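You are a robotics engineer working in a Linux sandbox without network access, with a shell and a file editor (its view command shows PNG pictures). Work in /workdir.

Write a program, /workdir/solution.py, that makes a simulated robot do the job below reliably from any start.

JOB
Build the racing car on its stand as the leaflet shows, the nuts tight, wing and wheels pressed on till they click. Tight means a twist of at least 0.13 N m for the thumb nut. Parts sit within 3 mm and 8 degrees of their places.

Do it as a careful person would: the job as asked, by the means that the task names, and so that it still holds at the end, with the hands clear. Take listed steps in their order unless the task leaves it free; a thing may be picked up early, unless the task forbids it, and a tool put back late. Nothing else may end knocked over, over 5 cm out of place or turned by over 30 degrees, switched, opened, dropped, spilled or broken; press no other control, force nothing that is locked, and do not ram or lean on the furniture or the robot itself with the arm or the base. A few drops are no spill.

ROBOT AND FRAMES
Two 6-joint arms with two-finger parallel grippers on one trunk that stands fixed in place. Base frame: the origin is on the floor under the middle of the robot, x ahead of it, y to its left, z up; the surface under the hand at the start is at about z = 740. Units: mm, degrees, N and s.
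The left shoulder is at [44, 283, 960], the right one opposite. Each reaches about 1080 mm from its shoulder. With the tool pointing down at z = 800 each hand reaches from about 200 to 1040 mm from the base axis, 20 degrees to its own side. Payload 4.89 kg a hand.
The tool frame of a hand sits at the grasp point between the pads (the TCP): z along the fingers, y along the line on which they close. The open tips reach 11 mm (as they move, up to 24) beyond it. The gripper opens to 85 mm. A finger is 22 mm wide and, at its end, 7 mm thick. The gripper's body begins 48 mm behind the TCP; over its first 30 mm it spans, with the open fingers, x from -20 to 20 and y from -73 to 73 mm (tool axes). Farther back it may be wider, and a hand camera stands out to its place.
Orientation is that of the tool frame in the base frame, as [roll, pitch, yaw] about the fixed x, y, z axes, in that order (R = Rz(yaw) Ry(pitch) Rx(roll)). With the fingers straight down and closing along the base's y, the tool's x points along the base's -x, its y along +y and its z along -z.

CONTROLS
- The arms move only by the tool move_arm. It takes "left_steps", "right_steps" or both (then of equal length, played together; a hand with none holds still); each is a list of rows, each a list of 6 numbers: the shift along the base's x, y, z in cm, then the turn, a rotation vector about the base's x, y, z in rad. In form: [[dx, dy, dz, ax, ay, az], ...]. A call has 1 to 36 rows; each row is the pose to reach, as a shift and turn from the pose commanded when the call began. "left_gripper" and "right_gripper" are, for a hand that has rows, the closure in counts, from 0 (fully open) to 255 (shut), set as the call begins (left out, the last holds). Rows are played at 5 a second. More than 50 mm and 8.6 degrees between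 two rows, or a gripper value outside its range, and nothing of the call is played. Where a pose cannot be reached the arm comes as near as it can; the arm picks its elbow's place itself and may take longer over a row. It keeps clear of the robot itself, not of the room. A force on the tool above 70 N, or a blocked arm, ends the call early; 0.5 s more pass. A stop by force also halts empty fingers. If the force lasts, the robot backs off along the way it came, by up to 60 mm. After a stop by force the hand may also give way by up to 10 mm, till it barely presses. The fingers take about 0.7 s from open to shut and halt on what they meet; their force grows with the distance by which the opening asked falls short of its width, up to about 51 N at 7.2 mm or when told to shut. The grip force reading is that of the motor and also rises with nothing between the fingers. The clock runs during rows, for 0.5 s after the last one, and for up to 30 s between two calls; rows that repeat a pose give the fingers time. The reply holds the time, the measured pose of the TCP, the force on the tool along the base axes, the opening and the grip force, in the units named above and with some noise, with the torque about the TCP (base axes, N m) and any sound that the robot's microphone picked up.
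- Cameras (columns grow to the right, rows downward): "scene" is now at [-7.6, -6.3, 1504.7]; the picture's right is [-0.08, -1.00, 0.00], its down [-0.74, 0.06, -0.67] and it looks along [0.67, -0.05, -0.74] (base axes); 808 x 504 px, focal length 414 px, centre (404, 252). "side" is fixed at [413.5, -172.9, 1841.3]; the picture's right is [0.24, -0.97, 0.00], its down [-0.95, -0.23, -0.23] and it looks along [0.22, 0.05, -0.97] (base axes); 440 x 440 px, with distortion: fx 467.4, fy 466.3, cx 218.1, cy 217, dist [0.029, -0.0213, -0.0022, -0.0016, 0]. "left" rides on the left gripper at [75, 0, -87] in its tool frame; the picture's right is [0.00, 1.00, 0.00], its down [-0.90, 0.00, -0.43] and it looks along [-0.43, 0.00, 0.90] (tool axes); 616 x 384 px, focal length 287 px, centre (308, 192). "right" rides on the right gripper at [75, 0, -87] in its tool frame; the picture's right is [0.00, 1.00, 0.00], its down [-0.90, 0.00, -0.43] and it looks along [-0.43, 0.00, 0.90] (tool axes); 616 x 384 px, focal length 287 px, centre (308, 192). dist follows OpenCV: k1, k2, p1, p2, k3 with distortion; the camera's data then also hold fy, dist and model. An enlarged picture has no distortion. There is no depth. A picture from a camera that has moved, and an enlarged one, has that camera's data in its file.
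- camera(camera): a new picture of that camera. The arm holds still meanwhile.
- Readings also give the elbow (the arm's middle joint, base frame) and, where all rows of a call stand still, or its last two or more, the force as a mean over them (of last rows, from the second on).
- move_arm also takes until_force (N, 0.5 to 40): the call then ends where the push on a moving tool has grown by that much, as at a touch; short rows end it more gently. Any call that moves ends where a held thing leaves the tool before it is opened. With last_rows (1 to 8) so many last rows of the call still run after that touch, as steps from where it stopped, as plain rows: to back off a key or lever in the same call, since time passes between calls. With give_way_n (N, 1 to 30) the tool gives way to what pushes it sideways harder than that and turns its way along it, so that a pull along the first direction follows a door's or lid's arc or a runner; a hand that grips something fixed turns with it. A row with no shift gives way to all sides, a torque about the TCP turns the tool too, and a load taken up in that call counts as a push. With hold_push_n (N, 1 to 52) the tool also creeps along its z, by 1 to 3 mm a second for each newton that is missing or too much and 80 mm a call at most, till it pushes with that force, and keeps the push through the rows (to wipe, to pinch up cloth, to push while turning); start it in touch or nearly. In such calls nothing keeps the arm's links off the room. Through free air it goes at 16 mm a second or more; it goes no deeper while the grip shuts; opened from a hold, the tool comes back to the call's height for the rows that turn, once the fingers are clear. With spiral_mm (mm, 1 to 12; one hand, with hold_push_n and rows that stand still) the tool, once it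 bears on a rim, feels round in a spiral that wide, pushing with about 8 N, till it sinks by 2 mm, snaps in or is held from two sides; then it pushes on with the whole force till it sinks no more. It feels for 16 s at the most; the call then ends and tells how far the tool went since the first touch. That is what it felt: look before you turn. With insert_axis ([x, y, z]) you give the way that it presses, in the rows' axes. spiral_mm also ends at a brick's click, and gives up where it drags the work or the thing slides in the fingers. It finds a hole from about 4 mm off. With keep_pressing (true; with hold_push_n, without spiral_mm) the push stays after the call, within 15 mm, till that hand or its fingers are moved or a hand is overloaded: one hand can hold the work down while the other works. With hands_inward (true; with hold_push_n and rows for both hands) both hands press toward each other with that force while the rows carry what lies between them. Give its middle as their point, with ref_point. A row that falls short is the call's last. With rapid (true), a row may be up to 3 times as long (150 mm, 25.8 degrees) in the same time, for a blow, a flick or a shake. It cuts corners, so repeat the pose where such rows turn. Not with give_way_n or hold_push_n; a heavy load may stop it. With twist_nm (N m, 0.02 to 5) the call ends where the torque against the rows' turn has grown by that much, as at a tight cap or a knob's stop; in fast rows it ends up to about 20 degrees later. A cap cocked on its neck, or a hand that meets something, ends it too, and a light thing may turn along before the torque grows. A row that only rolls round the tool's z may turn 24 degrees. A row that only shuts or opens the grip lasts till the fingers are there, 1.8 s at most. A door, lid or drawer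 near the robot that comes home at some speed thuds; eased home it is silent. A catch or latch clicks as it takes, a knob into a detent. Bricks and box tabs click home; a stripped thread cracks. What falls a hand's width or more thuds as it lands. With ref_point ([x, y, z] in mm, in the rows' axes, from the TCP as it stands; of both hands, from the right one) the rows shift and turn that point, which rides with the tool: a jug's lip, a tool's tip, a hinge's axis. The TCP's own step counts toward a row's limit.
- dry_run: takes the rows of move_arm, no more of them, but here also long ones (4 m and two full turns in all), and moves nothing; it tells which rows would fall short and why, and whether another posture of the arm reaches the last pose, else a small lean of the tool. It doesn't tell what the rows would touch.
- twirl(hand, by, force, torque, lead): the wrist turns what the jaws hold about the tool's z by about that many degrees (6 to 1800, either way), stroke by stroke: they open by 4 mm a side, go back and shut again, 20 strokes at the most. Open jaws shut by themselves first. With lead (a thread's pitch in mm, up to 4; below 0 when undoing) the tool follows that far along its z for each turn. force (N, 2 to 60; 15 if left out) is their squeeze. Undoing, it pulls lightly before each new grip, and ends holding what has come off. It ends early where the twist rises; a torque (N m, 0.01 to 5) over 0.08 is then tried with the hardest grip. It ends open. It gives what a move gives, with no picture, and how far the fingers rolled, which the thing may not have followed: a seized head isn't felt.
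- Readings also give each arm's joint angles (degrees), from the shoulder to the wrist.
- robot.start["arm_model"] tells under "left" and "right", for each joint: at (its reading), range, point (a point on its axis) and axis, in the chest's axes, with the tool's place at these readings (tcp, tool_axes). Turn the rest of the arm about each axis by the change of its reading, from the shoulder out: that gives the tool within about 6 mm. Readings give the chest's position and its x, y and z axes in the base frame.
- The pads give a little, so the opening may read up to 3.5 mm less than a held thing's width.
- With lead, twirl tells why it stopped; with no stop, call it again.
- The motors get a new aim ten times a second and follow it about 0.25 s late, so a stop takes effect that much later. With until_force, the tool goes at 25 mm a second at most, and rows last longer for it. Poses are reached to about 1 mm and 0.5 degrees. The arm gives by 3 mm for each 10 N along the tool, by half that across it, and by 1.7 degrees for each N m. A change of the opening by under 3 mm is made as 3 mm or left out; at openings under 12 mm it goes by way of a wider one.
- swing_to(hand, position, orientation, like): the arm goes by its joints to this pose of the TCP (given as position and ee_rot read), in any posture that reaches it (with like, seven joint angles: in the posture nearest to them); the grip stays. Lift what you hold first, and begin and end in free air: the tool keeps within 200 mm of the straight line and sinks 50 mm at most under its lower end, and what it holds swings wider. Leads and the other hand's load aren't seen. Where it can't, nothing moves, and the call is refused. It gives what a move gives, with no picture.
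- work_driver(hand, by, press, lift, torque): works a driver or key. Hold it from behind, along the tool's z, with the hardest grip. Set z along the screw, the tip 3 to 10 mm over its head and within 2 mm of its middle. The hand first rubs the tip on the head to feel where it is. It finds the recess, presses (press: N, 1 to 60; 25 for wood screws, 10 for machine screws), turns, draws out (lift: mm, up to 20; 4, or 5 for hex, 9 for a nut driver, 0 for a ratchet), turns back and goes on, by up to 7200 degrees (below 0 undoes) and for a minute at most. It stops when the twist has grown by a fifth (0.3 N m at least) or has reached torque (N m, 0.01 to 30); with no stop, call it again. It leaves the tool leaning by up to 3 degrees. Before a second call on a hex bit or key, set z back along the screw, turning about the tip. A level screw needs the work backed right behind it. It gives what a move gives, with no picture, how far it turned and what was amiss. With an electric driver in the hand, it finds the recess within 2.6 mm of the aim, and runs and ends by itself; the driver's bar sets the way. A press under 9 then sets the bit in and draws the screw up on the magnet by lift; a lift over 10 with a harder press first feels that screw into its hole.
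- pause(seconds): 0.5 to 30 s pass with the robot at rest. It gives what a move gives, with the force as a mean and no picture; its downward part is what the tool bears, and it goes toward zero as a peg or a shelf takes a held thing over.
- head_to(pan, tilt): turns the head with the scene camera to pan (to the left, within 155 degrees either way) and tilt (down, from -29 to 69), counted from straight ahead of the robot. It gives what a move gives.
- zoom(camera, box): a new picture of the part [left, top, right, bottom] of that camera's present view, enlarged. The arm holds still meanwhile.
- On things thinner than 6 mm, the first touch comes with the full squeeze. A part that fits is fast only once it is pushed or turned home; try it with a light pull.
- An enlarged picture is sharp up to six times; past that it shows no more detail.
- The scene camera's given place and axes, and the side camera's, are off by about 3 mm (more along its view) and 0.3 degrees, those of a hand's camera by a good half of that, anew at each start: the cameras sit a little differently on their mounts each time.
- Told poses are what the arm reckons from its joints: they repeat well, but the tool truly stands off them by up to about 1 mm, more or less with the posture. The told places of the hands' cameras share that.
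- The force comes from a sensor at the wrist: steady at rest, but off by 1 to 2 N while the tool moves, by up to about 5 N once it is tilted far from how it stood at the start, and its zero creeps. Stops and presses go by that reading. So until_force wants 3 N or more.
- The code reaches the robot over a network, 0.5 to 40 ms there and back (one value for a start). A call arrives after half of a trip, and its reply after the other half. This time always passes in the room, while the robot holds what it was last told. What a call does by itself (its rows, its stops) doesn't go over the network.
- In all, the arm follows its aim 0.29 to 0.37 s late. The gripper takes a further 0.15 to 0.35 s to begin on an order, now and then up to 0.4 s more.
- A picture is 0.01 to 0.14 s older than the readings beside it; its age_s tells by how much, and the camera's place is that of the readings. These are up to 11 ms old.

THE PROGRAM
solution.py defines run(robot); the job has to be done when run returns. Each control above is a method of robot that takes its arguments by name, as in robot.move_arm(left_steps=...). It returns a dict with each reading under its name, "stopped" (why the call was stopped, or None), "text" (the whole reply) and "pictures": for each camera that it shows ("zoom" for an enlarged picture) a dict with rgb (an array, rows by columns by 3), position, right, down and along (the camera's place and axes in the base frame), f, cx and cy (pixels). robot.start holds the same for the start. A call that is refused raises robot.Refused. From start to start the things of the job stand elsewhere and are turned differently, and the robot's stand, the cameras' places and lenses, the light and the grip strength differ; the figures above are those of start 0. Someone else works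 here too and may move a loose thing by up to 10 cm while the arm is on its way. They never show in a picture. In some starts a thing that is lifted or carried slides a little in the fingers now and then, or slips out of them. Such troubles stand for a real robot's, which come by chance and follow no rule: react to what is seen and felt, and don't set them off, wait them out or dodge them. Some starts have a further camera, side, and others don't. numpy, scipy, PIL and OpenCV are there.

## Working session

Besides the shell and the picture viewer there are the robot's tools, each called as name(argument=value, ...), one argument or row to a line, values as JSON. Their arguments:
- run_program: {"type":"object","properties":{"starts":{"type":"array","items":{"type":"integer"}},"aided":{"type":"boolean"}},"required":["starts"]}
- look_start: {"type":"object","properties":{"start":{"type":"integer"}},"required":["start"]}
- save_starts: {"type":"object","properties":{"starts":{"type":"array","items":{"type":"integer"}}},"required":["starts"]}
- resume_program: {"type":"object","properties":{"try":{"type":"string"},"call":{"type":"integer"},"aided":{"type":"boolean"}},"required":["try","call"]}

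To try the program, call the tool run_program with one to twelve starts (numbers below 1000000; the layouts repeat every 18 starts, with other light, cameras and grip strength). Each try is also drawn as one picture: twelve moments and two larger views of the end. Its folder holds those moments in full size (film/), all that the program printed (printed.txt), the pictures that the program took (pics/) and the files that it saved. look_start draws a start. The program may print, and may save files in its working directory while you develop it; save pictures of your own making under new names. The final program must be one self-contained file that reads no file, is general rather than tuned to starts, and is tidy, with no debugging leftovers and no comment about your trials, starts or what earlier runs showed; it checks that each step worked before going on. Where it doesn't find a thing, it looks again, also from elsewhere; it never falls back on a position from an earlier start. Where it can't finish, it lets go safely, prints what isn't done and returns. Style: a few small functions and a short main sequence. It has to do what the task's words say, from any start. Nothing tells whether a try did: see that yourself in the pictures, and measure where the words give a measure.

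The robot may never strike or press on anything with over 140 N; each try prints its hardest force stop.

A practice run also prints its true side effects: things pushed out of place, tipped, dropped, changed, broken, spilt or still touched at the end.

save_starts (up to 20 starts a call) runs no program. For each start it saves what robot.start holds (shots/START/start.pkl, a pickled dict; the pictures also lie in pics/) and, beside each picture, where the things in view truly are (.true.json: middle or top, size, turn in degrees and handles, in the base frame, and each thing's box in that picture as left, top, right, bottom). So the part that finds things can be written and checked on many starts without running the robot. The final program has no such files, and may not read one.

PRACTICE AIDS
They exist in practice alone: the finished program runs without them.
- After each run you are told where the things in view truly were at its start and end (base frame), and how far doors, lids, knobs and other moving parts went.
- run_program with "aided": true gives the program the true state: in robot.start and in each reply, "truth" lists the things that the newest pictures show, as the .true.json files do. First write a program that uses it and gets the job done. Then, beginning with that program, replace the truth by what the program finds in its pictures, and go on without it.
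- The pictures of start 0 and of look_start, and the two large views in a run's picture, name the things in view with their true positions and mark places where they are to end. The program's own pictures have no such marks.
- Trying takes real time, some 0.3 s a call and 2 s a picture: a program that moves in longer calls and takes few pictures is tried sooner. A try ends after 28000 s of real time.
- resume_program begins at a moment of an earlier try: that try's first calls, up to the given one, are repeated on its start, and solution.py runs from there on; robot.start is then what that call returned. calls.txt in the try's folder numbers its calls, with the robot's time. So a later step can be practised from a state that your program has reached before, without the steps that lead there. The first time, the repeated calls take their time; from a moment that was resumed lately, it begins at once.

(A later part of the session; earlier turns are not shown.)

```bash
cd /workdir && cat src/c_vision.py src/d_motion.py
```

```text
# ---------------------------------------------------------------- seeing

WOOD = np.array([190, 160, 115])
# Ranges of hue, saturation and brightness, once the table top has been given the colour WOOD.
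COLOURS = {"wood": (26, 50, 0.22, 0.56, 0.25, 9), "yellow": (33, 64, 0.6, 1, 0.14, 9),
           "orange": (12, 32, 0.56, 1, 0.2, 9), "red": (-16, 14, 0.42, 1, 0.12, 9),
           "pink": (-45, 3, 0.25, 1, 0.3, 9), "purple": (250, 318, 0.22, 1, 0.12, 9),
           "blue": (200, 238, 0.3, 1, 0.2, 9), "green": (90, 155, 0.25, 1, 0.12, 9),
           "white": (0, 360, 0, 0.22, 0.45, 9), "grey": (0, 360, 0, 0.26, 0.1, 0.75),
           "metal": (0, 360, 0, 0.3, 0, 9), "dark": (0, 360, 0, 0.3, 0, 0.45)}


def coloured(rgb, colour):
    hue, saturation, brightness = cv2.split(cv2.cvtColor(np.maximum(rgb, 0) / np.float32(255), cv2.COLOR_RGB2HSV))
    h0, h1, s0, s1, v0, v1 = COLOURS[colour]
    mask = ((hue - h0) % 360 <= h1 - h0) & (saturation >= s0) & (saturation <= s1)
    return mask & (brightness >= v0) & (brightness <= v1) | (colour == "dark") & (brightness < 0.14)


class View:
    """A picture and the pose of its camera. `blockers` are the models and poses of known things that may hide others."""

    def __init__(self, rgb, focal, centre, pose, blockers=()):
        self.rgb, self.focal, self.centre, self.pose = rgb, focal, np.array(centre, float), pose
        self.blockers, self.size = list(blockers), np.array(rgb.shape[1::-1])

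    def behind(self, blockers):
        return View(self.rgb, self.focal, self.centre, self.pose, blockers)

    def local(self, pose, points):
        return apply(inverse(self.pose) @ pose, points)

    def pixels(self, local):
        return local[..., :2] / np.maximum(local[..., 2:], 1) * self.focal + self.centre

    def cut(self, point, radius, grain):
        """A small view of all within the radius of a point, with pixels of `grain` mm there."""
        local = self.local(np.eye(4), point)
        scale = local[2] / self.focal / grain
        half = int(radius * np.linalg.norm(local) / local[2] / grain)
        corner = half - self.pixels(local) * scale
        rgb = cv2.GaussianBlur(self.rgb, (0, 0), 0.4 / scale) if scale < 0.7 else self.rgb
        rgb = cv2.warpAffine(rgb, np.c_[np.eye(2) * scale, corner], (2 * half + 1,) * 2, borderValue=(-1, -1, -1))
        return View(rgb, self.focal * scale, self.centre * scale + corner, self.pose, self.blockers)

    def paint(self, model, pose, canvas, ink):
        """Draws the solids of a model, each with the value that `ink` gives for its colour."""
        relative = inverse(self.pose) @ pose
        for solid in model.solids:
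            corners, value = apply(relative, solid.corners), ink(solid.colour)
            turned_away = solid.low == solid.high and relative[:3, :3] @ solid.up @ corners[0] * solid.facing > 0
            front, back = corners[corners[:, 2] > 10], corners[corners[:, 2] <= 10]
            if value is None or turned_away or not len(front):
                continue
            cuts = front[:, None] + (back - front[:, None]) * (front[:, None, 2:] - 10) / (front[:, None] - back)[..., 2:]
            outline = self.pixels(np.vstack([front, cuts.reshape(-1, 3)]))
            cv2.fillConvexPoly(canvas, cv2.convexHull(np.round(outline * 8).astype(np.int32)), value, shift=3)
        return canvas

    @cached_property
    def hidden(self):
        canvas = np.uint8(self.rgb[..., 0] < 0)
        for model, pose in self.blockers:
            self.paint(model, pose, canvas, lambda colour: 1)
        return cv2.dilate(canvas, np.ones((3, 3))) > 0

    def from_above(self, mask, points):
        """The values of a mask where these points of the room appear."""
        spots = self.pixels(self.local(np.eye(4), points)).astype(np.float32)
        return cv2.remap((mask & ~self.hidden).astype(np.float32), spots[..., 0], spots[..., 1], cv2.INTER_LINEAR)

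    def visible(self, model, pose, most=700):
        """The edge samples of a model that should show in this picture."""
        edges, eye = model.edges, apply(inverse(pose), self.pose[:3, 3])
        first, second = ((edges[:, k:k + 3] * (eye - edges[:, :3])).sum(1) > 0 for k in (6, 9))
        local = self.local(pose, edges[:, :3])
        inside = (np.abs(self.pixels(local) - self.size / 2) < self.size / 2 - 6).all(1) & (local[:, 2] > 30)
        edges = edges[inside & np.where(edges[:, 12] > 0, first | second, first != second)]
        edges = edges[np.unique(np.linspace(0, len(edges) - 1, min(most, len(edges))).astype(int))]
        for other, where in [(model, pose), *(b for b in self.blockers if b[0] is not model)]:
            to_other = inverse(where)
            edges = edges[~other.hides(apply(to_other, self.pose[:3, 3]), apply(to_other @ pose, edges[:, :3]))]
        return edges


class Camera:
    """Takes the pictures of one camera, tinted so that the table top has the colour WOOD."""

    def __init__(self, robot, name):
        self.robot, self.name, self.first, self.gains = robot, name, robot.start["pictures"][name], None

    def view(self, picture, pose):
        rgb = picture["rgb"].astype(np.float32)
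        sample = rgb[::4, ::4]
        if self.gains is None:
            warm = sample[(sample[..., 0] > 90) & (sample[..., 0] > 1.25 * sample[..., 2])]
            self.gains = np.float32(WOOD / np.median(warm, axis=0) if len(warm) > 400 else (1, 1, 1))
        wood = sample[coloured(sample * self.gains, "wood")] * self.gains
        exposure = WOOD[0] / np.percentile(wood[:, 0], 60) if len(wood) > 400 else 1
        centre = picture["cx"] - 0.5, picture["cy"] - 0.5
        return View(rgb * self.gains * np.float32(exposure), picture["f"], centre, pose)

    def snap(self, pose, points=None):
        """A new view from the camera at this pose; given points, an enlarged one that shows them."""
        if points is None:
            return self.view(self.robot.camera(camera=self.name)["pictures"][self.name], pose)
        whole = View(self.first["rgb"], self.first["f"], (self.first["cx"], self.first["cy"]), pose)
        spots = whole.pixels(whole.local(np.eye(4), points))
        span = whole.size * np.clip((np.ptp(spots, axis=0) / whole.size).max(), 0.25, 1)
        corner = np.clip((spots.min(0) + spots.max(0) - span) / 2, 0, whole.size - span)
        frame = [int(edge) for edge in (*corner, *corner + span)]
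        return self.view(self.robot.zoom(camera=self.name, box=frame)["pictures"]["zoom"], pose)


def around(point, radius):
    """Points on a ball, to frame a picture with."""
    return point + radius * np.vstack([np.eye(3), -np.eye(3), unit(np.array(list(product(BOTH, repeat=3))))])


PROFILE = np.arange(-17, 18)


def edge_evidence(view, edges, pose, reach):
    """Looks across each edge sample for steps in the picture.

    Gives the samples in the camera's frame, the direction across each, the mm per profile step, and per step the
    exact place and the weight of a colour step there.
    """
    local = view.local(pose, edges[:, :3])
    spots, scale = view.pixels(local), view.focal / local[:, 2]
    along = unit(view.pixels(view.local(pose, edges[:, :3] + 0.1 * edges[:, 3:6])) - spots)
    across = along[:, ::-1] * [1, -1]
    stride = max(0.8, reach * np.median(scale) / 14)
    smooth = cv2.GaussianBlur(np.sqrt(view.rgb + 8) * 20, (0, 0), stride)
    line = spots[:, None] + across[:, None] * PROFILE[:, None] * stride
    lines = [np.float32(line + along[:, None] * k * stride) for k in (-2.5, 0, 2.5)]
    left, middle, right = (cv2.remap(smooth, g[..., 0], g[..., 1], cv2.INTER_LINEAR, borderMode=cv2.BORDER_REPLICATE)
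                           for g in lines)
    profile = (left + middle + right) / 3
    slope = np.linalg.norm(profile[:, 2:] - profile[:, :-2], axis=2) / 2
    before, here, after = slope[:, :-2], slope[:, 1:-1], slope[:, 2:]
    peak = (here > before) & (here >= after)
    places = PROFILE[2:-2] + peak * (before - after) / np.minimum(2 * (before - 2 * here + after), -1e-6)
    strength = np.maximum(here - np.linalg.norm(left - right, axis=2)[:, 2:-2] / 5, 0) ** 3
    direction = np.c_[across, -(across * local[:, :2]).sum(1) / local[:, 2]]
    return local, direction, stride / scale, places, peak * strength / (strength + 3.5 ** 3)


def edge_rows(sights, pivot, motion, correction, reach):
    """Stacks the evidence of all sights with how each edge moves as the thing (6) and the camera's mount (6) do."""
    stacks = []
    for view, model, pose, moves in sights:
        view = View(view.rgb, view.focal, view.centre, view.pose @ correction, view.blockers)
        pose = motion @ pose if moves else pose
        edges = view.visible(model, pose)
        if len(edges) > 5:
            local, direction, *evidence = edge_evidence(view, edges, pose, reach)
            to_pivot = inverse(motion @ pivot) @ view.pose
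            point, way = apply(to_pivot, local), direction @ to_pivot[:3, :3].T * moves
            stacks.append((np.c_[way, np.cross(point, way), -direction, -np.cross(local, direction)], *evidence))
    return [np.concatenate(column) for column in zip(*stacks)]


def best_guess(slopes, grain, weights, spread):
    """Of many random steps within the spread, the one that puts most edges on colour steps."""
    steps = np.random.default_rng(0).uniform(-1.6, 1.6, (3000, len(spread))) * spread
    steps *= np.linspace(0, 1, len(steps))[:, None] ** 0.2
    some = np.arange(0, len(grain), len(grain) // 300 + 1)
    near = np.pad(cv2.GaussianBlur(np.float32(weights[some]), (7, 1), 1.4), ((0, 0), (1, 1)), constant_values=0.03)
    index = np.clip(np.round(steps @ slopes[some].T / grain[some]) + near.shape[1] // 2, 0, near.shape[1] - 1)
    scores = near[np.arange(len(some)), index.astype(int)].mean(1)
    return steps[np.argmax(scores * (1 - 0.01 * ((steps / spread) ** 2).sum(1)))]


def align(sights, pivot, spread, mount_spread=(0,) * 6):
    """Moves a thing until its edges lie on those in the pictures.

    A sight is a view, a model, its pose and whether it moves with the thing. The spreads say how far the thing may be
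    off along and about the pivot's axes, and the camera on its mount (mm, degrees). Gives the thing's motion in the
    base frame, the mount's correction, and the share of the edges that were found.
    """
    spread = np.maximum(np.r_[spread, mount_spread], 1e-3) * np.tile(np.repeat([1, np.pi / 180], 3), 2)
    widest = 2 * max(spread[:3].max(), spread[6:9].max(), 1)
    state, share = np.zeros(12), 0.0
    for stage, reach in enumerate((widest, widest / 2, 1.4, 0.9, 0.6)):
        rows = edge_rows(sights, pivot, pivot @ nudge(state[:6]) @ inverse(pivot), nudge(state[6:]), reach)
        if not rows:
            break
        slopes, grain, places, weights = rows
        step = best_guess(slopes, grain, weights, spread) if stage == 0 else np.zeros(12)
        for width in np.geomspace(0.25 * reach, 0.15 * reach, 5):
            width = np.maximum(width, 0.8 * grain)
            miss = places * grain[:, None] - (slopes @ step)[:, None]
            pull = weights * np.exp(-0.5 * (miss / width[:, None]) ** 2)
            total = pull.sum(1)
            weighted = slopes.T * total / (total + 0.15) / width ** 2 / 8
            step += np.linalg.solve(weighted @ slopes + np.diag(spread ** -2),
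                                    weighted @ ((pull * miss).sum(1) / (total + 1e-9)) - (state + step) / spread ** 2)
        state, share = state + step, np.minimum(total, 1).mean()
    return pivot @ nudge(state[:6]) @ inverse(pivot), nudge(state[6:]), share


def measure(views, model, pose, spread, pivot=None):
    """The pose of a thing that is roughly known, and the share of its edges that were found."""
    pivot = shift(*apply(pose, model.middle)) if pivot is None else pivot
    motion, _, share = align([(view, model, pose, True) for view in views], pivot, spread)
    return motion @ pose, share


def likeness(view, model, colour, poses, slack):
    """How well the model's colours match at each pose, shifted level by up to the slack; best first, with the poses."""
    grain = max(0.8, model.reach / 45)
    middle = apply(poses[0], model.middle)
    patch = view.cut(middle, model.reach + 6 + slack, grain)
    names = list(dict.fromkeys([colour] + [solid.colour for solid in model.solids if solid.colour]))
    masks = np.float32(np.dstack([np.where(patch.hidden, 0.3, coloured(patch.rgb, name)) for name in names]))
    border, found = int(slack / grain), []
    for pose in poses:
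        drawn = patch.paint(model, pose, np.zeros(masks.shape[:2], np.uint8), lambda c: c and names.index(c) + 1)
        areas = np.float32(drawn[..., None] == np.arange(1, len(names) + 1))
        roots = np.sqrt(areas.sum((0, 1)) + 10)
        template = areas / roots / (areas.sum((0, 1)) / roots + 1e-6).sum()
        ring = (cv2.dilate(drawn, np.ones((9, 9))) > 0) & (cv2.dilate(drawn, np.ones((3, 3))) == 0)
        template[..., 0] -= 0.7 * ring / max(ring.sum(), 1)
        template = template[border:len(template) - border, border:len(template) - border]
        _, score, _, spot = cv2.minMaxLoc(cv2.matchTemplate(masks, np.float32(template), cv2.TM_CCORR))
        pixel = patch.pixels(patch.local(pose, model.middle)) + spot - border
        ray = patch.pose[:3, :3] @ np.r_[(pixel - patch.centre) / patch.focal, 1]
        start, eye = apply(pose, model.middle), patch.pose[:3, 3]
        found.append((score, shift(*eye + ray * (start[2] - eye[2]) / ray[2] - start) @ pose))
    return sorted(found, key=lambda item: -item[0])


TABLE = 740.0
TABLE_GRID = np.stack(np.meshgrid(np.arange(200.0, 1150, 3), np.arange(-660.0, 660, 3), TABLE), -1)[:, :, 0]


def colour_spots(view, colour, height, size, most):
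    """Points at a height over the table where a colour stands out most from its surroundings, at least `size` apart."""
    points = TABLE_GRID + (0, 0, height)
    mask = view.from_above(coloured(view.rgb, colour), points)
    amount = cv2.GaussianBlur(mask, (0, 0), size / 9) - cv2.blur(mask, (size, size))
    spots = []
    while len(spots) < most and amount.max() > 0.06:
        spots.append(points[np.unravel_index(amount.argmax(), amount.shape)])
        amount[np.linalg.norm(points - spots[-1], axis=2) < size] = 0
    return spots


def verdict(view, model, colour, pose, spread=(2, 2, 0, 0, 0, 4)):
    """How well a thing shows at a pose that is about right, by its colours and edges, and its exact pose."""
    pose, share = measure([view], model, pose, spread)
    return (likeness(view, model, colour, [pose], 0)[0][0] + share) / 2, pose


def recognise(view, model, colour, point, rests, slack):
    """The best match of a thing near a point of the table, as a score and a pose; `rests` are its ways to lie."""
    matches = []
    for rest, period in rests:
        poses = [shift(*point) @ turn("z", yaw) @ rest for yaw in range(0, period, 10)]
        poses = [shift(*point[:2] - apply(pose, model.middle)[:2]) @ pose for pose in poses]
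        ranked = likeness(view, model, colour, poses, slack)
        matches += [ranked[0], *[m for m in ranked if apart(m[1], ranked[0][1])[1] > 50][:1]]
    best = max(matches, key=lambda match: match[0])
    results = [verdict(view, model, colour, pose) for score, pose in matches if score > max(0.3, best[0] - 0.12)]
    return max(results, key=lambda result: result[0], default=(0.0, best[1]))


# ---------------------------------------------------------------- the arms

DOWN = turn("y", 180)


class Trouble(Exception):
    """A step did not go as planned."""


def posture(sign, tool):
    """The centres of the wrist's housings and its roll angle at a pose of the tool, or None out of reach."""
    shoulder, wrist = np.array([60, 420 * sign, 960]), apply(tool, (0, 0, -242))
    way = wrist - shoulder
    if np.hypot(*way[:2]) < 220:
        return None
    swing = np.arctan2(way[1], way[0]) + sign * np.arcsin(134 / np.hypot(*way[:2]))
    across = np.array([-np.sin(swing), np.cos(swing), 0])
    x, y, z = tool[:3, 2]
    link = np.array([-z * across[1], z * across[0], x * across[1] - y * across[0]])
    housing = wrist - 100 * unit(link)
    forearm = housing + 134 * sign * across
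    roll = np.degrees(np.arctan2(link @ tool[:3, 1], -link @ tool[:3, 0]))
    if np.linalg.norm(link) < 0.45 or abs(roll) > 171 or not 230 < np.linalg.norm(forearm - shoulder) < 800:
        return None
    return np.array([wrist, housing, forearm]), roll


def straight(sign, start, goal, step):
    """Poses on the line to the goal, with the wrist rolling the way that its range allows; None out of reach."""
    relative = Rotation.from_matrix(start[:3, :3].T @ goal[:3, :3])
    quat = relative.as_quat(canonical=True)
    twist = 2 * np.arctan2(quat[2], quat[3])
    swing = (relative * Rotation.from_rotvec((0, 0, -twist))).as_rotvec()
    move = goal[:3, 3] - start[:3, 3]
    for roll in (twist, twist - np.copysign(2 * np.pi, twist)):
        count = int(max(np.linalg.norm(move) / step, np.hypot(np.linalg.norm(swing), roll) / 0.14)) + 1
        poses = [shift(*move * k) @ start @ nudge([0, 0, 0, *swing * k]) @ nudge([0, 0, 0, 0, 0, roll * k])
                 for k in np.arange(1, count + 1) / count]
        postures = [posture(sign, pose) for pose in poses]
        before = posture(sign, start)
        if all(postures) and np.abs(np.diff([p[1] for p in [before or postures[0], *postures]])).max() < 90:
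            return poses
    return None


def play(robot, paths, opening=None, **options):
    """Moves hands through poses that lie a row apart; returns the last reply."""
    for first in range(0, max(map(len, paths.values())), 36):
        for hand, poses in paths.items():
            steps = [gap(hand.aim, pose) for pose in poses[first:first + 36]]
            options[hand.side + "_steps"] = [np.r_[move / 10, spin].tolist() for move, spin in steps]
            if opening is not None:
                options[hand.side + "_gripper"] = int(round(255 * np.clip(1 - opening / WIDEST, 0, 1)))
        reply = robot.move_arm(**options)
        for hand, poses in paths.items():
            hand.aim = poses[first:first + 36][-1]
            hand.read(reply)
        if reply["stopped"]:
            break
    return reply


class Hand:
    """One arm with its gripper and camera.

    `aim` is the commanded pose of the tool and `pose` the measured one. While it has a `load`, `hold` is the tool's
    pose in the frame of that thing. From among things, `way_out` is the free pose to draw back to.
    """

    def __init__(self, robot, side):
        self.robot, self.side, self.sign = robot, side, 1 if side == "left" else -1
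        self.camera, self.mount = Camera(robot, side), CAMERA
        self.load = self.hold = self.width = self.way_out = self.idle_force = None
        self.read(robot.start)
        self.aim = self.pose

    def read(self, reply):
        self.pose = shift(*reply[self.side + "_position"]) @ turn("xyz", reply[self.side + "_ee_rot"])
        self.opening = reply[self.side + "_opening"]
        self.force = np.array(reply.get(self.side + "_mean force", reply[self.side + "_contact_force"]))
        if reply.get("stopped"):
            self.aim = self.pose

    def holds(self):
        return self.width - min(7, self.width / 2) < self.opening < self.width + 3

    def check_load(self, reply):
        if self.load and ("left the tool" in (reply["stopped"] or "") or not self.holds()):
            raise Trouble(f"the {self.load.kind.name} slipped out of the fingers")

    def follow(self, poses, opening=None):
        reply = play(self.robot, {self: poses + poses[-1:]}, opening)
        self.check_load(reply)
        distance, angle = apart(self.pose, poses[-1])
        if reply["stopped"] or distance > 6 or angle > 3:
            self.aim = self.pose
            raise Trouble(f"the {self.side} arm did not arrive")

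    def line(self, goal, step):
        poses = straight(self.sign, self.aim, goal, step)
        if poses is None:
            raise Trouble(f"the {self.side} arm cannot reach that far")
        return poses

    def move(self, goal, step=20):
        self.follow(self.line(goal, step))

    def feel(self, goal, force, step):
        """Moves gently to the goal; returns whether it touched something on the way."""
        reply = play(self.robot, {self: self.line(goal, step)}, until_force=force)
        self.check_load(reply)
        return bool(reply["stopped"])

    def grip(self, opening):
        play(self.robot, {self: [self.aim] * 5}, opening)

    def draw_back(self):
        if self.way_out is not None:
            self.move(self.way_out)
            self.way_out = None

    def look(self, *frames):
        """Lets the arm settle and takes a view for each frame of points, a whole picture for None."""
        self.read(self.robot.pause(seconds=0.5))
        if max(apart(self.aim, self.pose)) > 0.8:
            self.aim = self.pose
        return [self.camera.snap(self.pose @ self.mount, points) for points in frames]

    def calibrate(self):
        """Finds how the camera sits on its mount from where it sees the finger tips."""
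        sights = []
        for opening in (12, 40, 85):
            self.grip(opening)
            view, = self.look(apply(self.pose, np.vstack([pads(85).corners, pads(12).corners])))
            sights.append((view, pads(self.opening), self.pose, False))
        self.mount = self.mount @ align(sights, self.pose, (0,) * 6, (2, 2, 3, 0.12, 0.15, 0.15))[1]

    def shapes(self):
        carried = [(self.load.kind.model, self.pose @ inverse(self.hold))] if self.load else []
        return [(gripper(round(self.opening)), self.pose), *carried]
```

```bash
cd /workdir && cat src/e_parts.py src/f_bench.py
```

```text
# ---------------------------------------------------------------- the parts and their places

ONE_WAY = [np.eye(4)]
TWO_WAYS = [np.eye(4), turn("z", 180)]
UP = np.array([0.0, 0.0, 1.0])


def any_way(axis):
    return [turn(axis, angle) for angle in range(0, 360, 15)]


@dataclass(eq=False)
class Kind:
    """A sort of part."""
    name: str
    model: Model
    colour: str             # the colour by which it is spotted
    twins: list             # turns that make no difference to it
    grips: list             # points to grip, each with the axis along which the fingers close and the width there
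    travel: float           # how far it slides into its place
    short: float = 0.0      # how much of that may be left after a light push
    snaps: bool = False     # whether it is pressed home from there before it is let go
    inward: tuple = (0, 0, -1)
    count: int = 1
    holder: Model = None    # what it stands in until it is taken

    @cached_property
    def rests(self):
        """Its ways to lie, the usual one first, each as a pose over the table and the yaw after which it repeats."""
        rests, ups = [], []
        for tipped in (turn(axis, angle) for axis, angle in zip("xxxyyx", (0, 90, -90, 90, -90, 180))):
            same = [(tipped @ twin)[2, :3] for twin in self.twins]
            if not any(up @ same[0] > 0.99 for up in ups):
                ups += same
                period = 360 // sum(up @ same[0] > 0.99 for up in same)
                rests.append((shift(z=-apply(tipped, self.model.corners)[:, 2].min()) @ tipped, period))
        return [(shift(z=-self.holder.low[2]), rests[0][1]), *rests] if self.holder else rests

    @cached_property
    def holds(self):
        """The ways to hold it: the tool's pose in its frame, the width there, and how poor a hold that is."""
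        holds = []
        for rank, (point, axis, width) in enumerate(self.grips):
            for lean, roll, aside, depth in product(range(0, 360, 15), (0, 180), (0, -7, 7), (9, 6, 3.5, 1, -1.5)):
                facing = turn("zyz", (roll, 180 + lean, 90 * (axis == "x")))
                hold = shift(*point) @ facing @ shift(aside, 0, depth - tip(width))
                covers = depth + (6 - abs(aside) / 2) * abs(np.sin(np.radians(2 * lean))) >= 3.5
                if covers and not collide(self.model, np.eye(4), gripper(round(width + 4)), hold, 1.2):
                    holds.append((hold, width, 2 * (9 - depth) + 2 * abs(aside) + rank))
        return holds


@dataclass(eq=False)
class Thing:
    """A part with its pose. It is `sure` once a hand has seen it there from near by."""
    kind: Kind
    pose: np.ndarray
    sure: bool = False

    @property
    def middle(self):
        return apply(self.pose, self.kind.model.middle)

    def holder(self):
        stands = self.kind.holder and abs(self.pose[2, 3] + self.kind.holder.low[2] - TABLE) < 2.5
        return [(self.kind.holder, self.pose)] if stands else []


chassis = Kind("chassis", CHASSIS, "dark", ONE_WAY, [((-12, -3.5, 48), "y", 20.1)], 3)
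controller = Kind("controller", CONTROLLER, "red", TWO_WAYS, [((0, 0, 13), "y", 25.8), ((0, 0, 13), "x", 29.9)], 7)
receiver = Kind("receiver", RECEIVER, "yellow", ONE_WAY, [((0, 0, 12.5), "y", 21.7), ((0, 0, 12.5), "x", 29.7)], 7)
servo = Kind("servo", SERVO, "purple", ONE_WAY, [((0, 0, 19), "y", 15.8), ((0, 0, 16), "x", 33.9)], 7)
motor = Kind("motor", MOTOR, "green", TWO_WAYS,
             [((0, 0, 21.5), "y", 44), *[((0, y, 13), "x", 26.1) for y in (0, -8, 8)]], 13)
battery = Kind("battery", BATTERY, "blue", TWO_WAYS, [((x, 0, 15), "y", 33.8) for x in (0, -28, 28)], 7)
strap = Kind("strap", STRAP, "orange", TWO_WAYS, [((x, 0, 11.5), "y", 11.6) for x in (0, -12, 12)], 11)
nut = Kind("thumb nut", NUT, "yellow", any_way("z"), [((0, 0, 7), "y", 18.9)], 8, short=8, count=2)
aerial = Kind("aerial", AERIAL, "pink", any_way("z"), [((0, 0, 104), "y", 4.4)], 16, holder=BLOCK)
wing = Kind("wing", WING, "white", ONE_WAY, [((0, 0, 12.5), "y", 9.7)], 11, short=5, snaps=True)
bumper = Kind("bumper", BUMPER, "grey", TWO_WAYS, [((0, y, 12), "x", 20) for y in (0, -36.5, 36.5)], 23, short=13)
wheel = Kind("wheel", WHEEL, "dark", any_way("y"), [((0, 0, 0), "x", 55.4)], 15, short=6, snaps=True,
             inward=(0, 1, 0), count=4, holder=RACK)
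# The easiest to tell come first, so that what they cover is not taken for one of the others.
KINDS = (wheel, battery, strap, wing, servo, motor, controller, aerial, receiver, nut, bumper)

# The leaflet's steps, with the seats in the chassis's frame.
STEPS = [(controller, [shift(28, -25, 43)]), (receiver, [shift(-12, -25, 43)]), (servo, [shift(-56, -25, 43)]),
         (motor, [shift(70, 0, 43)]), (battery, [shift(-14, 24, 43)]), (strap, [shift(-14, 24, 65)]),
         *[(nut, [shift(x, y, 68.2)]) for x, y in STUDS],
         (aerial, [shift(69, -37, 43)]), (wing, [shift(124, 0, 89.8)]), (bumper, [shift(-128, 0, 43)]),
         *[(wheel, [shift(x, -67.4, 56), shift(x, 67.4, 56) @ turn("z", 180)]) for x in (100, -100)]]


# ---------------------------------------------------------------- the bench and the ways over it

class Bench:
    """All that is known of the work place."""

    def __init__(self, robot):
        self.robot, self.head = robot, Camera(robot, "scene")
        self.hands = Hand(robot, "left"), Hand(robot, "right")
        self.eye = None                     # the pose of the head's camera
        self.car = self.stand = None        # the chassis, and its pose when it is in its place
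        self.fixtures = []                  # models and poses of what stays where it is
        self.loose, self.refuted = [], []   # parts on the table; sightings that were wrong
        self.fitted = []                    # kinds and seats of the parts on the car

    def other(self, hand):
        return self.hands[hand is self.hands[0]]

    def place(self, kind, seat):
        return (self.stand if kind is chassis else self.car.pose) @ seat

    def shapes(self, without=None):
        """The models and poses of everything but the hands, what they hold, and one thing."""
        held = [without, *(hand.load for hand in self.hands)]
        things = [thing for thing in (self.car, *self.loose) if thing and thing not in held]
        return (self.fixtures + [(thing.kind.model, thing.pose) for thing in things]
                + [shape for thing in self.loose for shape in thing.holder()]
                + [(kind.model, self.car.pose @ seat) for kind, seat in self.fitted])

    def blockers(self, without=None):
        """What may hide a thing from a camera."""
        shapes = [shape for shape in self.shapes(without) if shape[0] not in (RACK, BLOCK)]
        return shapes + [shape for hand in self.hands for shape in hand.shapes()]

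    def obstacles(self, hand, without=None):
        """What a hand must keep clear of. The other hand counts if it is at work; otherwise it makes room."""
        other = self.other(hand)
        busy = other.load or other.way_out is not None
        return self.shapes(without) + ([*other.shapes(), (BULK, other.pose)] if busy else [])

    def missing(self, kind):
        known = [thing.kind for thing in (*self.loose, *(hand.load for hand in self.hands)) if thing]
        return kind.count - (known + [fitted for fitted, _ in self.fitted]).count(kind)


def free(hand, tool, opening, obstacles, margin, carried=None):
    """Whether a hand can be at a pose; `carried` is the model of its load and the tool's pose in that model's frame."""
    joints = posture(hand.sign, tool)
    moving = [(gripper(round(opening)), tool), (BULK, tool)]
    if joints is None or joints[0][:, 2].min() < TABLE + 75:
        return False
    if min(apply(pose, model.corners)[:, 2].min() for model, pose in moving) < TABLE + 1.5:
        return False
    if carried:
        moving.append((carried[0], tool @ inverse(carried[1])))
    for model, pose in obstacles:
        if any(collide(*shape, model, pose, margin) for shape in moving):
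            return False
        if model.reach > 55 and model.distance(apply(inverse(pose), joints[0])).min() < 62:
            return False
    return True


def free_line(hand, start, goal, opening, obstacles, margin, carried=None):
    poses = straight(hand.sign, start, goal, 10 + 2 * margin)
    return poses is not None and all(free(hand, pose, opening, obstacles, margin, carried) for pose in poses)


def strain(hand, tool):
    """How awkward a pose is for an arm; upright, near and with the wrist in mid range is easiest."""
    joints = posture(hand.sign, tool) if tool[2, 2] < -0.45 else None
    if joints is None:
        return np.inf
    stretch = np.linalg.norm(joints[0][2] - (60, 420 * hand.sign, 960))
    return np.degrees(np.arccos(min(-tool[2, 2], 1))) + 0.03 * abs(joints[1]) + 0.03 * stretch


def route(bench, hand, goal, opening):
    """Poses that lead up, across and down to the goal, clear of everything."""
    carried = (hand.load.kind.model, hand.hold) if hand.load else None
    obstacles, width = bench.obstacles(hand), hand.opening if hand.load else opening

    def raised(tool, height):
        shapes = [(gripper(0), tool), (BULK, tool), *([(carried[0], tool @ inverse(carried[1]))] if carried else [])]
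        return shift(z=max(0, TABLE + height - min(apply(pose, model.corners)[:, 2].min() for model, pose in shapes))) @ tool

    detours = [], [shift(520, 150 * hand.sign, TABLE + 330) @ DOWN]
    for detour, height in product(detours, (70, 105, 140, 180, 230, 300)):
        corners = [hand.aim, raised(hand.aim, height), *detour, raised(goal, height), goal]
        legs = list(zip(corners, corners[1:], [1, *[12] * (len(detour) + 1), 1]))
        legs = [leg for leg in legs if max(apart(*leg[:2])) > 0.01]
        if all(free_line(hand, start, end, width, obstacles, margin, carried) for start, end, margin in legs):
            return [pose for start, end, _ in legs for pose in straight(hand.sign, start, end, 45) + [end]] or [goal]
    raise Trouble(f"the {hand.side} arm finds no free way")


def park(bench, hand):
    """Takes an idle hand out of the other's way and out of the head's view."""
    home = shift(400, 520 * hand.sign, TABLE + 360) @ DOWN
    if not hand.load and hand.way_out is None and apart(hand.aim, home)[0] > 20:
        hand.follow(route(bench, hand, home, hand.opening))


def travel(bench, hand, goal, opening=None):
    park(bench, bench.other(hand))
    hand.draw_back()
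    hand.follow(route(bench, hand, goal, max(hand.opening, opening or 0)), opening)


@dataclass
class Grasp:
    """A way to take a thing and to put it down again."""
    hand: Hand
    hold: np.ndarray        # the tool's pose in the thing's frame
    width: float
    tool: np.ndarray        # the tool's pose as it grips
    way_out: np.ndarray     # its pose before and after that
    goal: np.ndarray        # the thing's pose at the end


def way_out(hand, tool, opening, obstacles, carried=None):
    """A free pose that lies a straight move away from a pose among things, or None."""
    level = unit(tool[:3, 2] * (-1, -1, 0))
    for way in (UP, -tool[:3, 2], level + 0.12 * UP)[:1 if tool[2, 2] < -0.99 else 3]:
        goal = shift(*55 * way) @ tool
        if free_line(hand, tool, goal, opening, obstacles, 1.5, carried):
            return goal
    return None


def outward(kind, pose, distance):
    """The pose of a part that stands this far out of its place."""
    return pose @ shift(*-distance * np.array(kind.inward))


def arrival(hand, kind, hold, width, goal, obstacles, seated):
    """The goal, turned as suits the arm, if a part so held can be brought there and let go; otherwise None."""
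    for pose in sorted((goal @ twin for twin in kind.twins), key=lambda pose: strain(hand, pose @ hold)):
        end, hover = pose @ hold, shift(z=30) @ pose @ hold
        if strain(hand, end) == np.inf or seated and kind is nut and np.abs(hold[:2, 2:]).max() > 0.01:
            break
        if seated:
            end = outward(kind, pose, 0 if kind.snaps else kind.short) @ hold
            hover = outward(kind, pose, kind.travel + 12) @ hold
        if (free(hand, end, width + 5, obstacles, 1.5) and way_out(hand, end, width + 5, obstacles) is not None
                and free_line(hand, hover, shift(z=30) @ hover, width, obstacles, 1.5, (kind.model, hold))):
            return pose
    return None


def plan_grasp(bench, thing, goals, hands, seated=False):
    """The easiest grasp with which a thing gets to the first of the goals that can be had, or None."""
    kind, options = thing.kind, []
    for hand, (index, (hold, _, poorness)), twin in product(hands, enumerate(kind.holds), kind.twins):
        tool = thing.pose @ twin @ hold
        options.append((poorness + strain(hand, tool), hand, index, tool))
    options = sorted((option for option in options if option[0] < np.inf), key=lambda option: option[0])
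    obstacles = {hand: bench.obstacles(hand, thing) for hand in hands}
    # A part that stands in a holder, or the chassis on its stand, touches it and still lifts off freely.
    bearers = [STAND] if kind is chassis else [kind.holder]

    @cache
    def ending(hand, index, number):
        return arrival(hand, kind, *kind.holds[index][:2], goals[number], obstacles[hand], seated)

    @cache
    def exit_pose(rank):
        _, hand, index, tool = options[rank]
        hold, width, _ = kind.holds[index]
        others = [shape for shape in obstacles[hand] if shape[0] not in bearers]
        if free(hand, tool, width + 8, obstacles[hand], 2) and free(hand, tool, width, [], 0):
            return way_out(hand, tool, width + 8, others, (kind.model, hold))
        return None

    for number in range(len(goals)):
        best, least = None, np.inf
        for rank, (cost, hand, index, tool) in enumerate(options):
            hold, width, _ = kind.holds[index]
            worth = cost + 20 < least and (seated or exit_pose(rank) is not None)
            goal = ending(hand, index, number) if worth else None
            if goal is not None and cost + strain(hand, goal @ hold) < least and exit_pose(rank) is not None:
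                best, least = Grasp(hand, hold, width, tool, exit_pose(rank), goal), cost + strain(hand, goal @ hold)
        if best:
            return best
    return None


def viewpoint(bench, thing):
    """The hand and the pose of its tool from which a thing shows best."""
    model, options = thing.kind.model, []
    points, shapes = apply(thing.pose, model.points[::len(model.points) // 40 + 1]), bench.shapes(thing)
    hands = [hand for hand in bench.hands if not hand.load and hand.way_out is None]
    for yaw, lean in product(range(0, 360, 30), (10, -5, -20, -35)):
        tool = turn("yz", (lean, yaw)) @ DOWN
        eye = thing.middle - (tool @ CAMERA)[:3, 2] * (190 + model.reach)
        tool = shift(*eye - (tool @ CAMERA)[:3, 3]) @ tool
        hidden = np.any([shape.hides(apply(inverse(pose), eye), apply(inverse(pose), points)) for shape, pose in shapes
                         if shape not in (RACK, BLOCK)], axis=0)
        options += [(strain(hand, tool) + 150 * hidden.mean() + 0.05 * apart(hand.aim, tool)[1], hand, tool)
                    for hand in hands]
    for cost, hand, tool in sorted(options, key=lambda option: option[0]):
        if cost < np.inf and free_line(hand, tool, shift(z=40) @ tool, WIDEST, bench.obstacles(hand), 15):
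            return hand, tool
    raise Trouble(f"no hand can get a look at the {thing.kind.name}")
```

```bash
cd /workdir && cat src/g_finding.py src/h_steps.py
```

```text
# ---------------------------------------------------------------- finding things

def find_car(bench):
    """Finds the chassis with the head's camera, sets both hands' cameras up over it and measures it."""
    for hand in bench.hands:
        park(bench, hand)
    told = bench.head.first
    bench.eye = shift(*told["position"])
    bench.eye[:3, :3] = Rotation.from_matrix(np.c_[told["right"], told["down"], told["along"]]).as_matrix()
    scene = bench.head.snap(bench.eye)
    rests = [(np.eye(4), 360)]
    sightings = [recognise(scene, CHASSIS, "dark", (x, y, TABLE), rests, 50)
                 for x, y, _ in colour_spots(scene, "dark", 50, 90, 10)]
    for _, seed in sorted(sightings, key=lambda sighting: -sighting[0])[:3]:
        poses = [pose for hand in bench.hands if (pose := meet_car(bench, hand, seed)) is not None]
        if len(poses) == 2:
            break
    else:
        raise Trouble("the chassis was not found")
    bench.stand, bench.car = poses[1], Thing(chassis, poses[1], True)
    seen = measure([scene], CHASSIS, bench.stand, (5, 5, 0, 0, 0, 0.3))[0]
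    bench.eye = scene.pose = bench.stand @ inverse(seen) @ bench.eye
    leaflet = likeness(scene.behind([(CHASSIS, bench.stand)]), LEAFLET, "white", [bench.stand], 150)[0][1]
    leaflet = bench.stand @ shift(y=(inverse(bench.stand) @ leaflet)[1, 3])
    bench.fixtures = [(STAND, bench.stand), (LEAFLET, measure([scene], LEAFLET, leaflet, (0, 15, 0, 0, 0, 0))[0])]


def meet_car(bench, hand, seed):
    """The pose of the chassis as a hand sees it near the seed, or None."""
    travel(bench, hand, shift(*seed[:2, 3] - (20, 0), TABLE + 220) @ DOWN, WIDEST)
    view, = hand.look(None)
    hand.calibrate()
    view, = hand.look(None)
    view = view.behind(hand.shapes())
    score, pose = recognise(view, CHASSIS, "dark", seed[:3, 3], [(np.eye(4), 360)], 50)
    pose = measure([view], CHASSIS, pose, (2, 2, 1, 0, 0, 1))[0]
    return pose if score > 0.45 else None


def head_views(bench):
    """Enlarged views from the head of all the table round the stand."""
    for hand in bench.hands:
        park(bench, hand)
    tiles = [[(x + dx, y + dy, 20) for dx in (-190, 190) for dy in (-250, 250)]
             for x in (-160, 140) for y in (-190, 190)]
    return [bench.head.snap(bench.eye, apply(bench.stand, tile)) for tile in tiles]


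def overlap(one, other):
    return collide(one.kind.model, one.pose, other.kind.model, other.pose, -2) or apart(one.pose, other.pose)[0] < 8


def spot(bench, views, kind, rests):
    """Adds the best sightings of a kind to the loose things, as far as some are missing."""
    sightings, blockers = [], bench.blockers()
    height, size = apply(rests[0][0], kind.model.middle)[2], int(np.clip(kind.model.reach, 24, 45))
    for view in (view.behind(blockers) for view in views):
        sightings += [recognise(view, kind.model, kind.colour, (x, y, TABLE), rests, 0.5 * kind.model.reach + 6)
                      for x, y, _ in colour_spots(view, kind.colour, height, size, kind.count + 4)]
    for score, pose in sorted(sightings, key=lambda sighting: -sighting[0]):
        thing = Thing(kind, pose)
        rivals = bench.loose + [wrong for wrong in bench.refuted if wrong.kind is kind]
        near = np.abs(thing.middle - bench.stand[:3, 3]).max() < 520
        clash = any(overlap(thing, rival) for rival in rivals) or any(
            collide(kind.model, pose, *fixture, -6) for fixture in bench.fixtures if fixture[0] in (STAND, LEAFLET))
        if score > (0.3 if kind is aerial else 0.4) and near and not clash and bench.missing(kind) > 0:
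            bench.loose.append(thing)


def confirm(bench, hand, thing, rests):
    """Measures a loose thing from where the hand is, or forgets it if it is not there."""
    kind = thing.kind
    view, = hand.look(around(thing.middle, kind.model.reach + 35))
    view = view.behind(bench.blockers(thing))
    score, pose = recognise(view, kind.model, kind.colour, (*thing.middle[:2], TABLE), rests, 30)
    if score > (0.35 if kind is aerial else 0.5):
        thing.pose, thing.sure = pose, True
    else:
        bench.loose.remove(thing)
        if not thing.sure:
            bench.refuted.append(thing)
    return thing in bench.loose


def inspect(bench, rests):
    """Has a hand look at each loose thing that has only been seen from afar."""
    while doubtful := [thing for thing in bench.loose if not thing.sure]:
        thing = max(doubtful, key=lambda thing: (thing.kind is aerial, -thing.middle[1]))
        hand, tool = viewpoint(bench, thing)
        travel(bench, hand, tool, WIDEST)
        confirm(bench, hand, thing, rests(thing.kind))


def take_stock(bench, views, tipped=False):
    """Looks for all that is missing in these views; returns whether everything is accounted for."""
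    def rests(kind):
        return kind.rests if tipped else kind.rests[:1]

    for _ in range(3):
        for kind in KINDS:
            if bench.missing(kind):
                spot(bench, views, kind, rests(kind))
        refuted = len(bench.refuted)
        inspect(bench, rests)
        if len(bench.refuted) == refuted:
            break
    return not any(map(bench.missing, KINDS))


def sweep(bench):
    """Whole views from the hands, one after the other, that take in the table round the stand."""
    for (x, y, yaw), side in product(((-30, 170, -90), (-260, 80, 0), (60, 300, 0), (-200, 300, 0)), BOTH):
        hand = bench.hands[side < 0]
        tool = shift(*bench.stand[:2, 3] + (x, y * side), TABLE + 200) @ turn("z", yaw * side) @ DOWN
        if not hand.load and free(hand, tool, WIDEST, bench.obstacles(hand), 15):
            travel(bench, hand, tool, WIDEST)
            yield hand.look(None)


def search(bench, kind):
    """Looks from one place after another until none of this kind is missing."""
    bench.refuted.clear()
    for views in chain([head_views(bench)], sweep(bench)):
        take_stock(bench, views, tipped=True)
        if not bench.missing(kind):
            return
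    raise Trouble(f"a {kind.name} cannot be found")


def sight_load(hand, views):
    """Measures how the hand holds its load."""
    views, pivot = [view.behind(hand.shapes()) for view in views], hand.pose @ shift(z=tip(hand.width) - 5)
    pose, share = measure(views, hand.load.kind.model, hand.pose @ inverse(hand.hold), (1.5, 0.5, 1, 0.5, 2, 0.5), pivot)
    hand.hold = inverse(pose) @ hand.pose
    return share


def sight_car(bench, hand, *frames):
    """Measures the chassis anew, and the hand's load; returns the views."""
    views = [view.behind(bench.blockers()) for view in hand.look(*frames)]
    if hand.load is not bench.car:
        bench.car.pose = measure(views, CHASSIS, bench.car.pose, (3, 1, 0.7, 0.1, 0.1, 0.8))[0]
    if hand.load:
        sight_load(hand, views)
    return views


def free_spots(bench, kind):
    """Poses in which a thing can be left on bare table, the handiest first."""
    view = bench.head.snap(bench.eye).behind(bench.blockers())
    wood = view.from_above(coloured(view.rgb, "wood"), TABLE_GRID) > 0.5
    # The table's front face looks like more table top.
    wood = cv2.medianBlur(np.uint8(wood & np.roll(wood, 12, axis=1)), 5)
    room = 3 * cv2.distanceTransform(wood, cv2.DIST_L2, 5)
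    shapes, margin = bench.shapes() + [(CHASSIS, bench.stand)], 20 if kind is chassis else 32
    places = sorted(product(range(-380, 40, 20), range(-320, 321, 20)), key=lambda p: np.hypot(p[0] + 150, 0.8 * p[1]))
    for (x, y), yaw in product(places, (0, 90, -90, 45, -45, 180, 135, -135)):
        pose = shift(*bench.stand[:2, 3] + (x, y), TABLE) @ turn("z", yaw) @ kind.rests[bool(kind.holder)][0]
        cells = np.int32((apply(pose, kind.model.points)[:, :2] - TABLE_GRID[0, 0, :2]) / 3)
        cells = np.clip(cells, 0, np.array(room.shape[::-1]) - 1)
        if room[cells[:, 1], cells[:, 0]].min() > margin - 8:
            if not any(collide(kind.model, pose, *shape, margin) for shape in shapes):
                yield pose


# ---------------------------------------------------------------- taking and putting

def lies_as_known(bench, hand, thing):
    """Takes a last look before a grasp and corrects the thing's pose; False if it has moved or gone."""
    kind = thing.kind
    view, = hand.look(around(thing.middle, kind.model.reach + 15))
    view = view.behind(bench.blockers(thing))
    if len(view.visible(kind.model, thing.pose)) < 0.4 * len(view.behind([]).visible(kind.model, thing.pose)):
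        return True
    score, pose = verdict(view, kind.model, kind.colour, thing.pose)
    distance, angle = apart(pose, thing.pose)
    if score < (0.33 if kind is aerial else 0.47) or distance > 3.5 or angle > 6:
        return False
    thing.pose = pose
    return True


def pick(bench, thing, grasp):
    """Takes a thing and draws it clear."""
    hand, planned = grasp.hand, thing.pose
    travel(bench, hand, grasp.way_out, grasp.width + 8)
    thing.sure = lies_as_known(bench, hand, thing)
    if not thing.sure:
        raise Trouble(f"the {thing.kind.name} is no longer where it was")
    motion = thing.pose @ inverse(planned)
    hand.way_out, hand.width = motion @ grasp.way_out, grasp.width
    hand.move(hand.way_out)
    blocked = hand.feel(motion @ grasp.tool, 6, 4)
    if not blocked:
        hand.grip(0)
    if blocked or not hand.holds():
        thing.sure = False
        hand.grip(grasp.width + 8)
        raise Trouble(f"the fingers missed the {thing.kind.name}")
    bench.fixtures += thing.holder()
    bench.loose = [other for other in bench.loose if other is not thing]
    hand.load, hand.hold = thing, grasp.hold
    hand.draw_back()


def let_go(bench, hand):
    """Opens the fingers a little and draws them back."""
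    hand.load.pose = hand.pose @ inverse(hand.hold)
    leave = way_out(hand, hand.aim, hand.width + 5, bench.obstacles(hand))
    hand.load, hand.way_out = None, shift(z=55) @ hand.aim if leave is None else leave
    hand.grip(hand.width + 5)
    hand.draw_back()


def put_down(bench, hand, goal):
    """Stands the hand's load on the table."""
    thing = hand.load
    travel(bench, hand, shift(z=30) @ goal @ hand.hold)
    sight_load(hand, hand.look(None))
    hand.way_out = hand.aim
    hand.move(shift(z=5) @ goal @ hand.hold)
    hand.feel(shift(z=-1.5) @ goal @ hand.hold, 3, 1)
    let_go(bench, hand)
    thing.pose, thing.sure = goal, True
    if thing is not bench.car:
        bench.loose.append(thing)


def plan_move(bench, thing):
    """A grasp that takes a thing to a free spot on the table, or None."""
    return plan_grasp(bench, thing, list(islice(free_spots(bench, thing.kind), 32)), bench.hands)


def set_aside(bench, thing):
    """Moves a thing to a free spot; returns False if it cannot be got at."""
    for hand in bench.hands:
        park(bench, hand)
    grasp = plan_move(bench, thing)
    if grasp:
        pick(bench, thing, grasp)
        put_down(bench, grasp.hand, grasp.goal)
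    return bool(grasp)


def fetch(bench, kind, seat):
    """Takes a part in a grip with which it can go into its seat; returns the hand and the part's turn there."""
    hands = [hand for hand in bench.hands if not hand.load and (kind is not wheel or hand.sign * seat[1, 3] > 0)]
    for _ in range(4):
        inspect(bench, lambda kind: kind.rests)
        if not any(thing.kind is kind for thing in bench.loose):
            search(bench, kind)
        things = sorted((thing for thing in bench.loose if thing.kind is kind),
                        key=lambda thing: thing.middle[1] * hands[0].sign * -1)
        for thing in things:
            if grasp := plan_grasp(bench, thing, [bench.place(kind, seat)], hands, seated=True):
                pick(bench, thing, grasp)
                return grasp.hand, inverse(bench.place(kind, seat)) @ grasp.goal
        neighbours = sorted(bench.loose, key=lambda other: np.linalg.norm(other.middle - things[0].middle))
        if not any(set_aside(bench, thing) for thing in (*things, *neighbours[1:3]) if not thing.holder() or thing in things):
            break
    raise Trouble(f"the {kind.name} cannot be got at")


def insert(bench, hand, seat):
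    """Leads the hand's load into its seat as far as a light push takes it."""
    kind = hand.load.kind

    def tool(distance, aside=(0, 0)):
        across = np.linalg.svd([kind.inward])[2][1:].T @ aside
        return outward(kind, bench.place(kind, seat), distance) @ shift(*across) @ hand.hold

    travel(bench, hand, tool(kind.travel + 12))
    hand.way_out = hand.aim
    ring = [(np.cos(angle), np.sin(angle)) for angle in np.radians([0, 180, 90, 270, 45, 225, 135, 315])]
    for attempt, aside in enumerate([(0, 0), (0, 0), *0.8 * np.array(ring[:4]), *1.4 * np.array(ring)]):
        if attempt % 5 < 2:
            frame = around(apply(hand.aim @ inverse(hand.hold), kind.model.middle), kind.model.reach + 12)
            sight_car(bench, hand, None, frame)
            hand.idle_force = hand.force
        hand.move(tool(kind.travel + 2.5, aside))
        hand.feel(tool(kind.short - 1 if kind is bumper else -1, aside), 3, 1)
        left = apply(inverse(bench.place(kind, seat)) @ hand.pose @ inverse(hand.hold), (0, 0, 0)) @ -np.array(kind.inward)
        if left < kind.short + 1.5:
            return
        hand.move(tool(kind.travel + 4, aside))
    raise Trouble(f"the {kind.name} does not go in")


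# ---------------------------------------------------------------- fastening

def screw_down(bench, hand, seat):
    """Turns the nut that the hand holds on its stud until it is tight."""
    upright = bench.car.pose @ seat @ hand.hold
    for _ in range(8):
        reply = bench.robot.twirl(hand=hand.side, by=720, force=15, torque=0.18, lead=0.7)
        hand.read(reply)
        hand.aim = hand.pose
        if reply["stopped"]:
            break
        hand.move(upright)
    if "twist" not in (reply["stopped"] or ""):
        raise Trouble("the thumb nut does not get tight")
    hand.move(upright)


def squeeze(bench, pushes, clicks):
    """Has both hands push along their ways, equally and ever harder, until so many clicks have been heard."""
    def push_with(force):
        paths = {}
        for hand, way in pushes.items():
            lacking = force + (hand.force - hand.idle_force) @ way
            give = 0.15 + 0.15 * (way @ hand.aim[:3, 2]) ** 2
            paths[hand] = [shift(*way * np.clip(lacking * give, -6, 2)) @ hand.aim] * 3
        return play(bench.robot, paths)["text"].count("click")

    for force in range(4, 53, 3):
        clicks -= push_with(force)
        if clicks <= 0:
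            break
    for force in np.linspace(force, 0, 5)[1:]:
        push_with(force)
    return clicks <= 0


def press_wing(bench, hand, seat):
    """Presses the wing home while the other hand keeps the car from tipping."""
    helper = bench.other(hand)
    on_gearbox = bench.car.pose @ shift(-97, 0, 67.4 + tip(0)) @ DOWN
    travel(bench, helper, shift(z=40) @ on_gearbox, 0)
    helper.way_out = helper.aim
    helper.look()
    helper.idle_force = helper.force
    helper.move(shift(z=0.5) @ on_gearbox)
    clicked = squeeze(bench, {hand: -UP, helper: -UP}, 1)
    helper.draw_back()
    if not clicked:
        raise Trouble("the wing does not click")


def press_wheels(bench, hands, seats):
    """Presses the two wheels of an axle home against each other."""
    if not squeeze(bench, {hand: -hand.sign * bench.car.pose[:3, 1] for hand in hands}, len(hands)):
        raise Trouble("the wheels do not click")


def check_seat(bench, hand, kind, seat):
    """Looks whether a part sits in its place."""
    pose = bench.car.pose @ seat
    views = sight_car(bench, hand, None, around(apply(pose, kind.model.middle), kind.model.reach + 15))
    score, pose = verdict(views[1].behind(bench.blockers()), kind.model, kind.colour, bench.car.pose @ seat, (1, 1, 2, 2, 2, 2))
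    return score, inverse(bench.car.pose @ seat) @ pose


def fit(bench, kind, seats):
    """Does one step of the leaflet."""
    hands, turned = [], []
    for seat in seats:
        hand, twin = fetch(bench, kind, seat)
        insert(bench, hand, seat @ twin)
        hands.append(hand)
        turned.append(seat @ twin)
    if kind is nut:
        screw_down(bench, hand, turned[0])
    elif kind is wing:
        press_wing(bench, hand, turned[0])
    elif kind is wheel:
        press_wheels(bench, hands, turned)
    for hand, seat in zip(hands, turned):
        let_go(bench, hand)
        hand.way_out = hand.aim
    for hand, seat in zip(hands, turned):
        check_seat(bench, hand, kind, seat)
        bench.fitted.append((kind, seat))
        hand.way_out = None


def recover(bench):
    """After a mishap, brings both hands clear and empty."""
    for hand in bench.hands:
        if hand.load and not hand.holds():
            hand.load = None
        hand.draw_back()
    for hand in bench.hands:
        if hand.load:
            put_down(bench, hand, next(free_spots(bench, hand.load.kind)))


def persist(bench, job, *details):
    """Does a job, and after a mishap tidies up and begins it again."""
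    for attempts_left in range(4, -1, -1):
        try:
            return job(bench, *details)
        except Trouble as trouble:
            print(f"{str(trouble).capitalize()}.")
            recover(bench)
            if not attempts_left:
                raise


def crowding(bench):
    """The loose things under the car's place or right beside it."""
    return [thing for thing in bench.loose
            if collide(thing.kind.model, thing.pose, CHASSIS, shift(z=-40) @ bench.stand, 20)]


def clear_stand(bench):
    """Finds all parts, and lifts the chassis off for a while if some lie so far under it that no hand gets at them."""
    complete = take_stock(bench, head_views(bench)) or any(take_stock(bench, views) for views in islice(sweep(bench), 4))
    for hand in bench.hands:
        park(bench, hand)
    if complete and all(plan_move(bench, thing) for thing in crowding(bench)):
        return
    if not set_aside(bench, bench.car):
        raise Trouble("the chassis cannot be lifted")
    take_stock(bench, head_views(bench))
    while any(set_aside(bench, thing) for thing in crowding(bench)):
        pass
    grasp = plan_grasp(bench, bench.car, [bench.stand], bench.hands, seated=True)
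    pick(bench, bench.car, grasp)
    insert(bench, grasp.hand, np.eye(4))
    let_go(bench, grasp.hand)
    sight_car(bench, grasp.hand, None)


def run(robot):
    bench, steps = Bench(robot), list(STEPS)
    try:
        persist(bench, find_car)
        persist(bench, clear_stand)
        while steps:
            persist(bench, fit, *steps[0])
            steps.pop(0)
    except Trouble as trouble:
        print(f"Stopped because {trouble}. Not fitted: {', '.join(kind.name for kind, _ in steps)}.")
    for hand in bench.hands:
        park(bench, hand)
```

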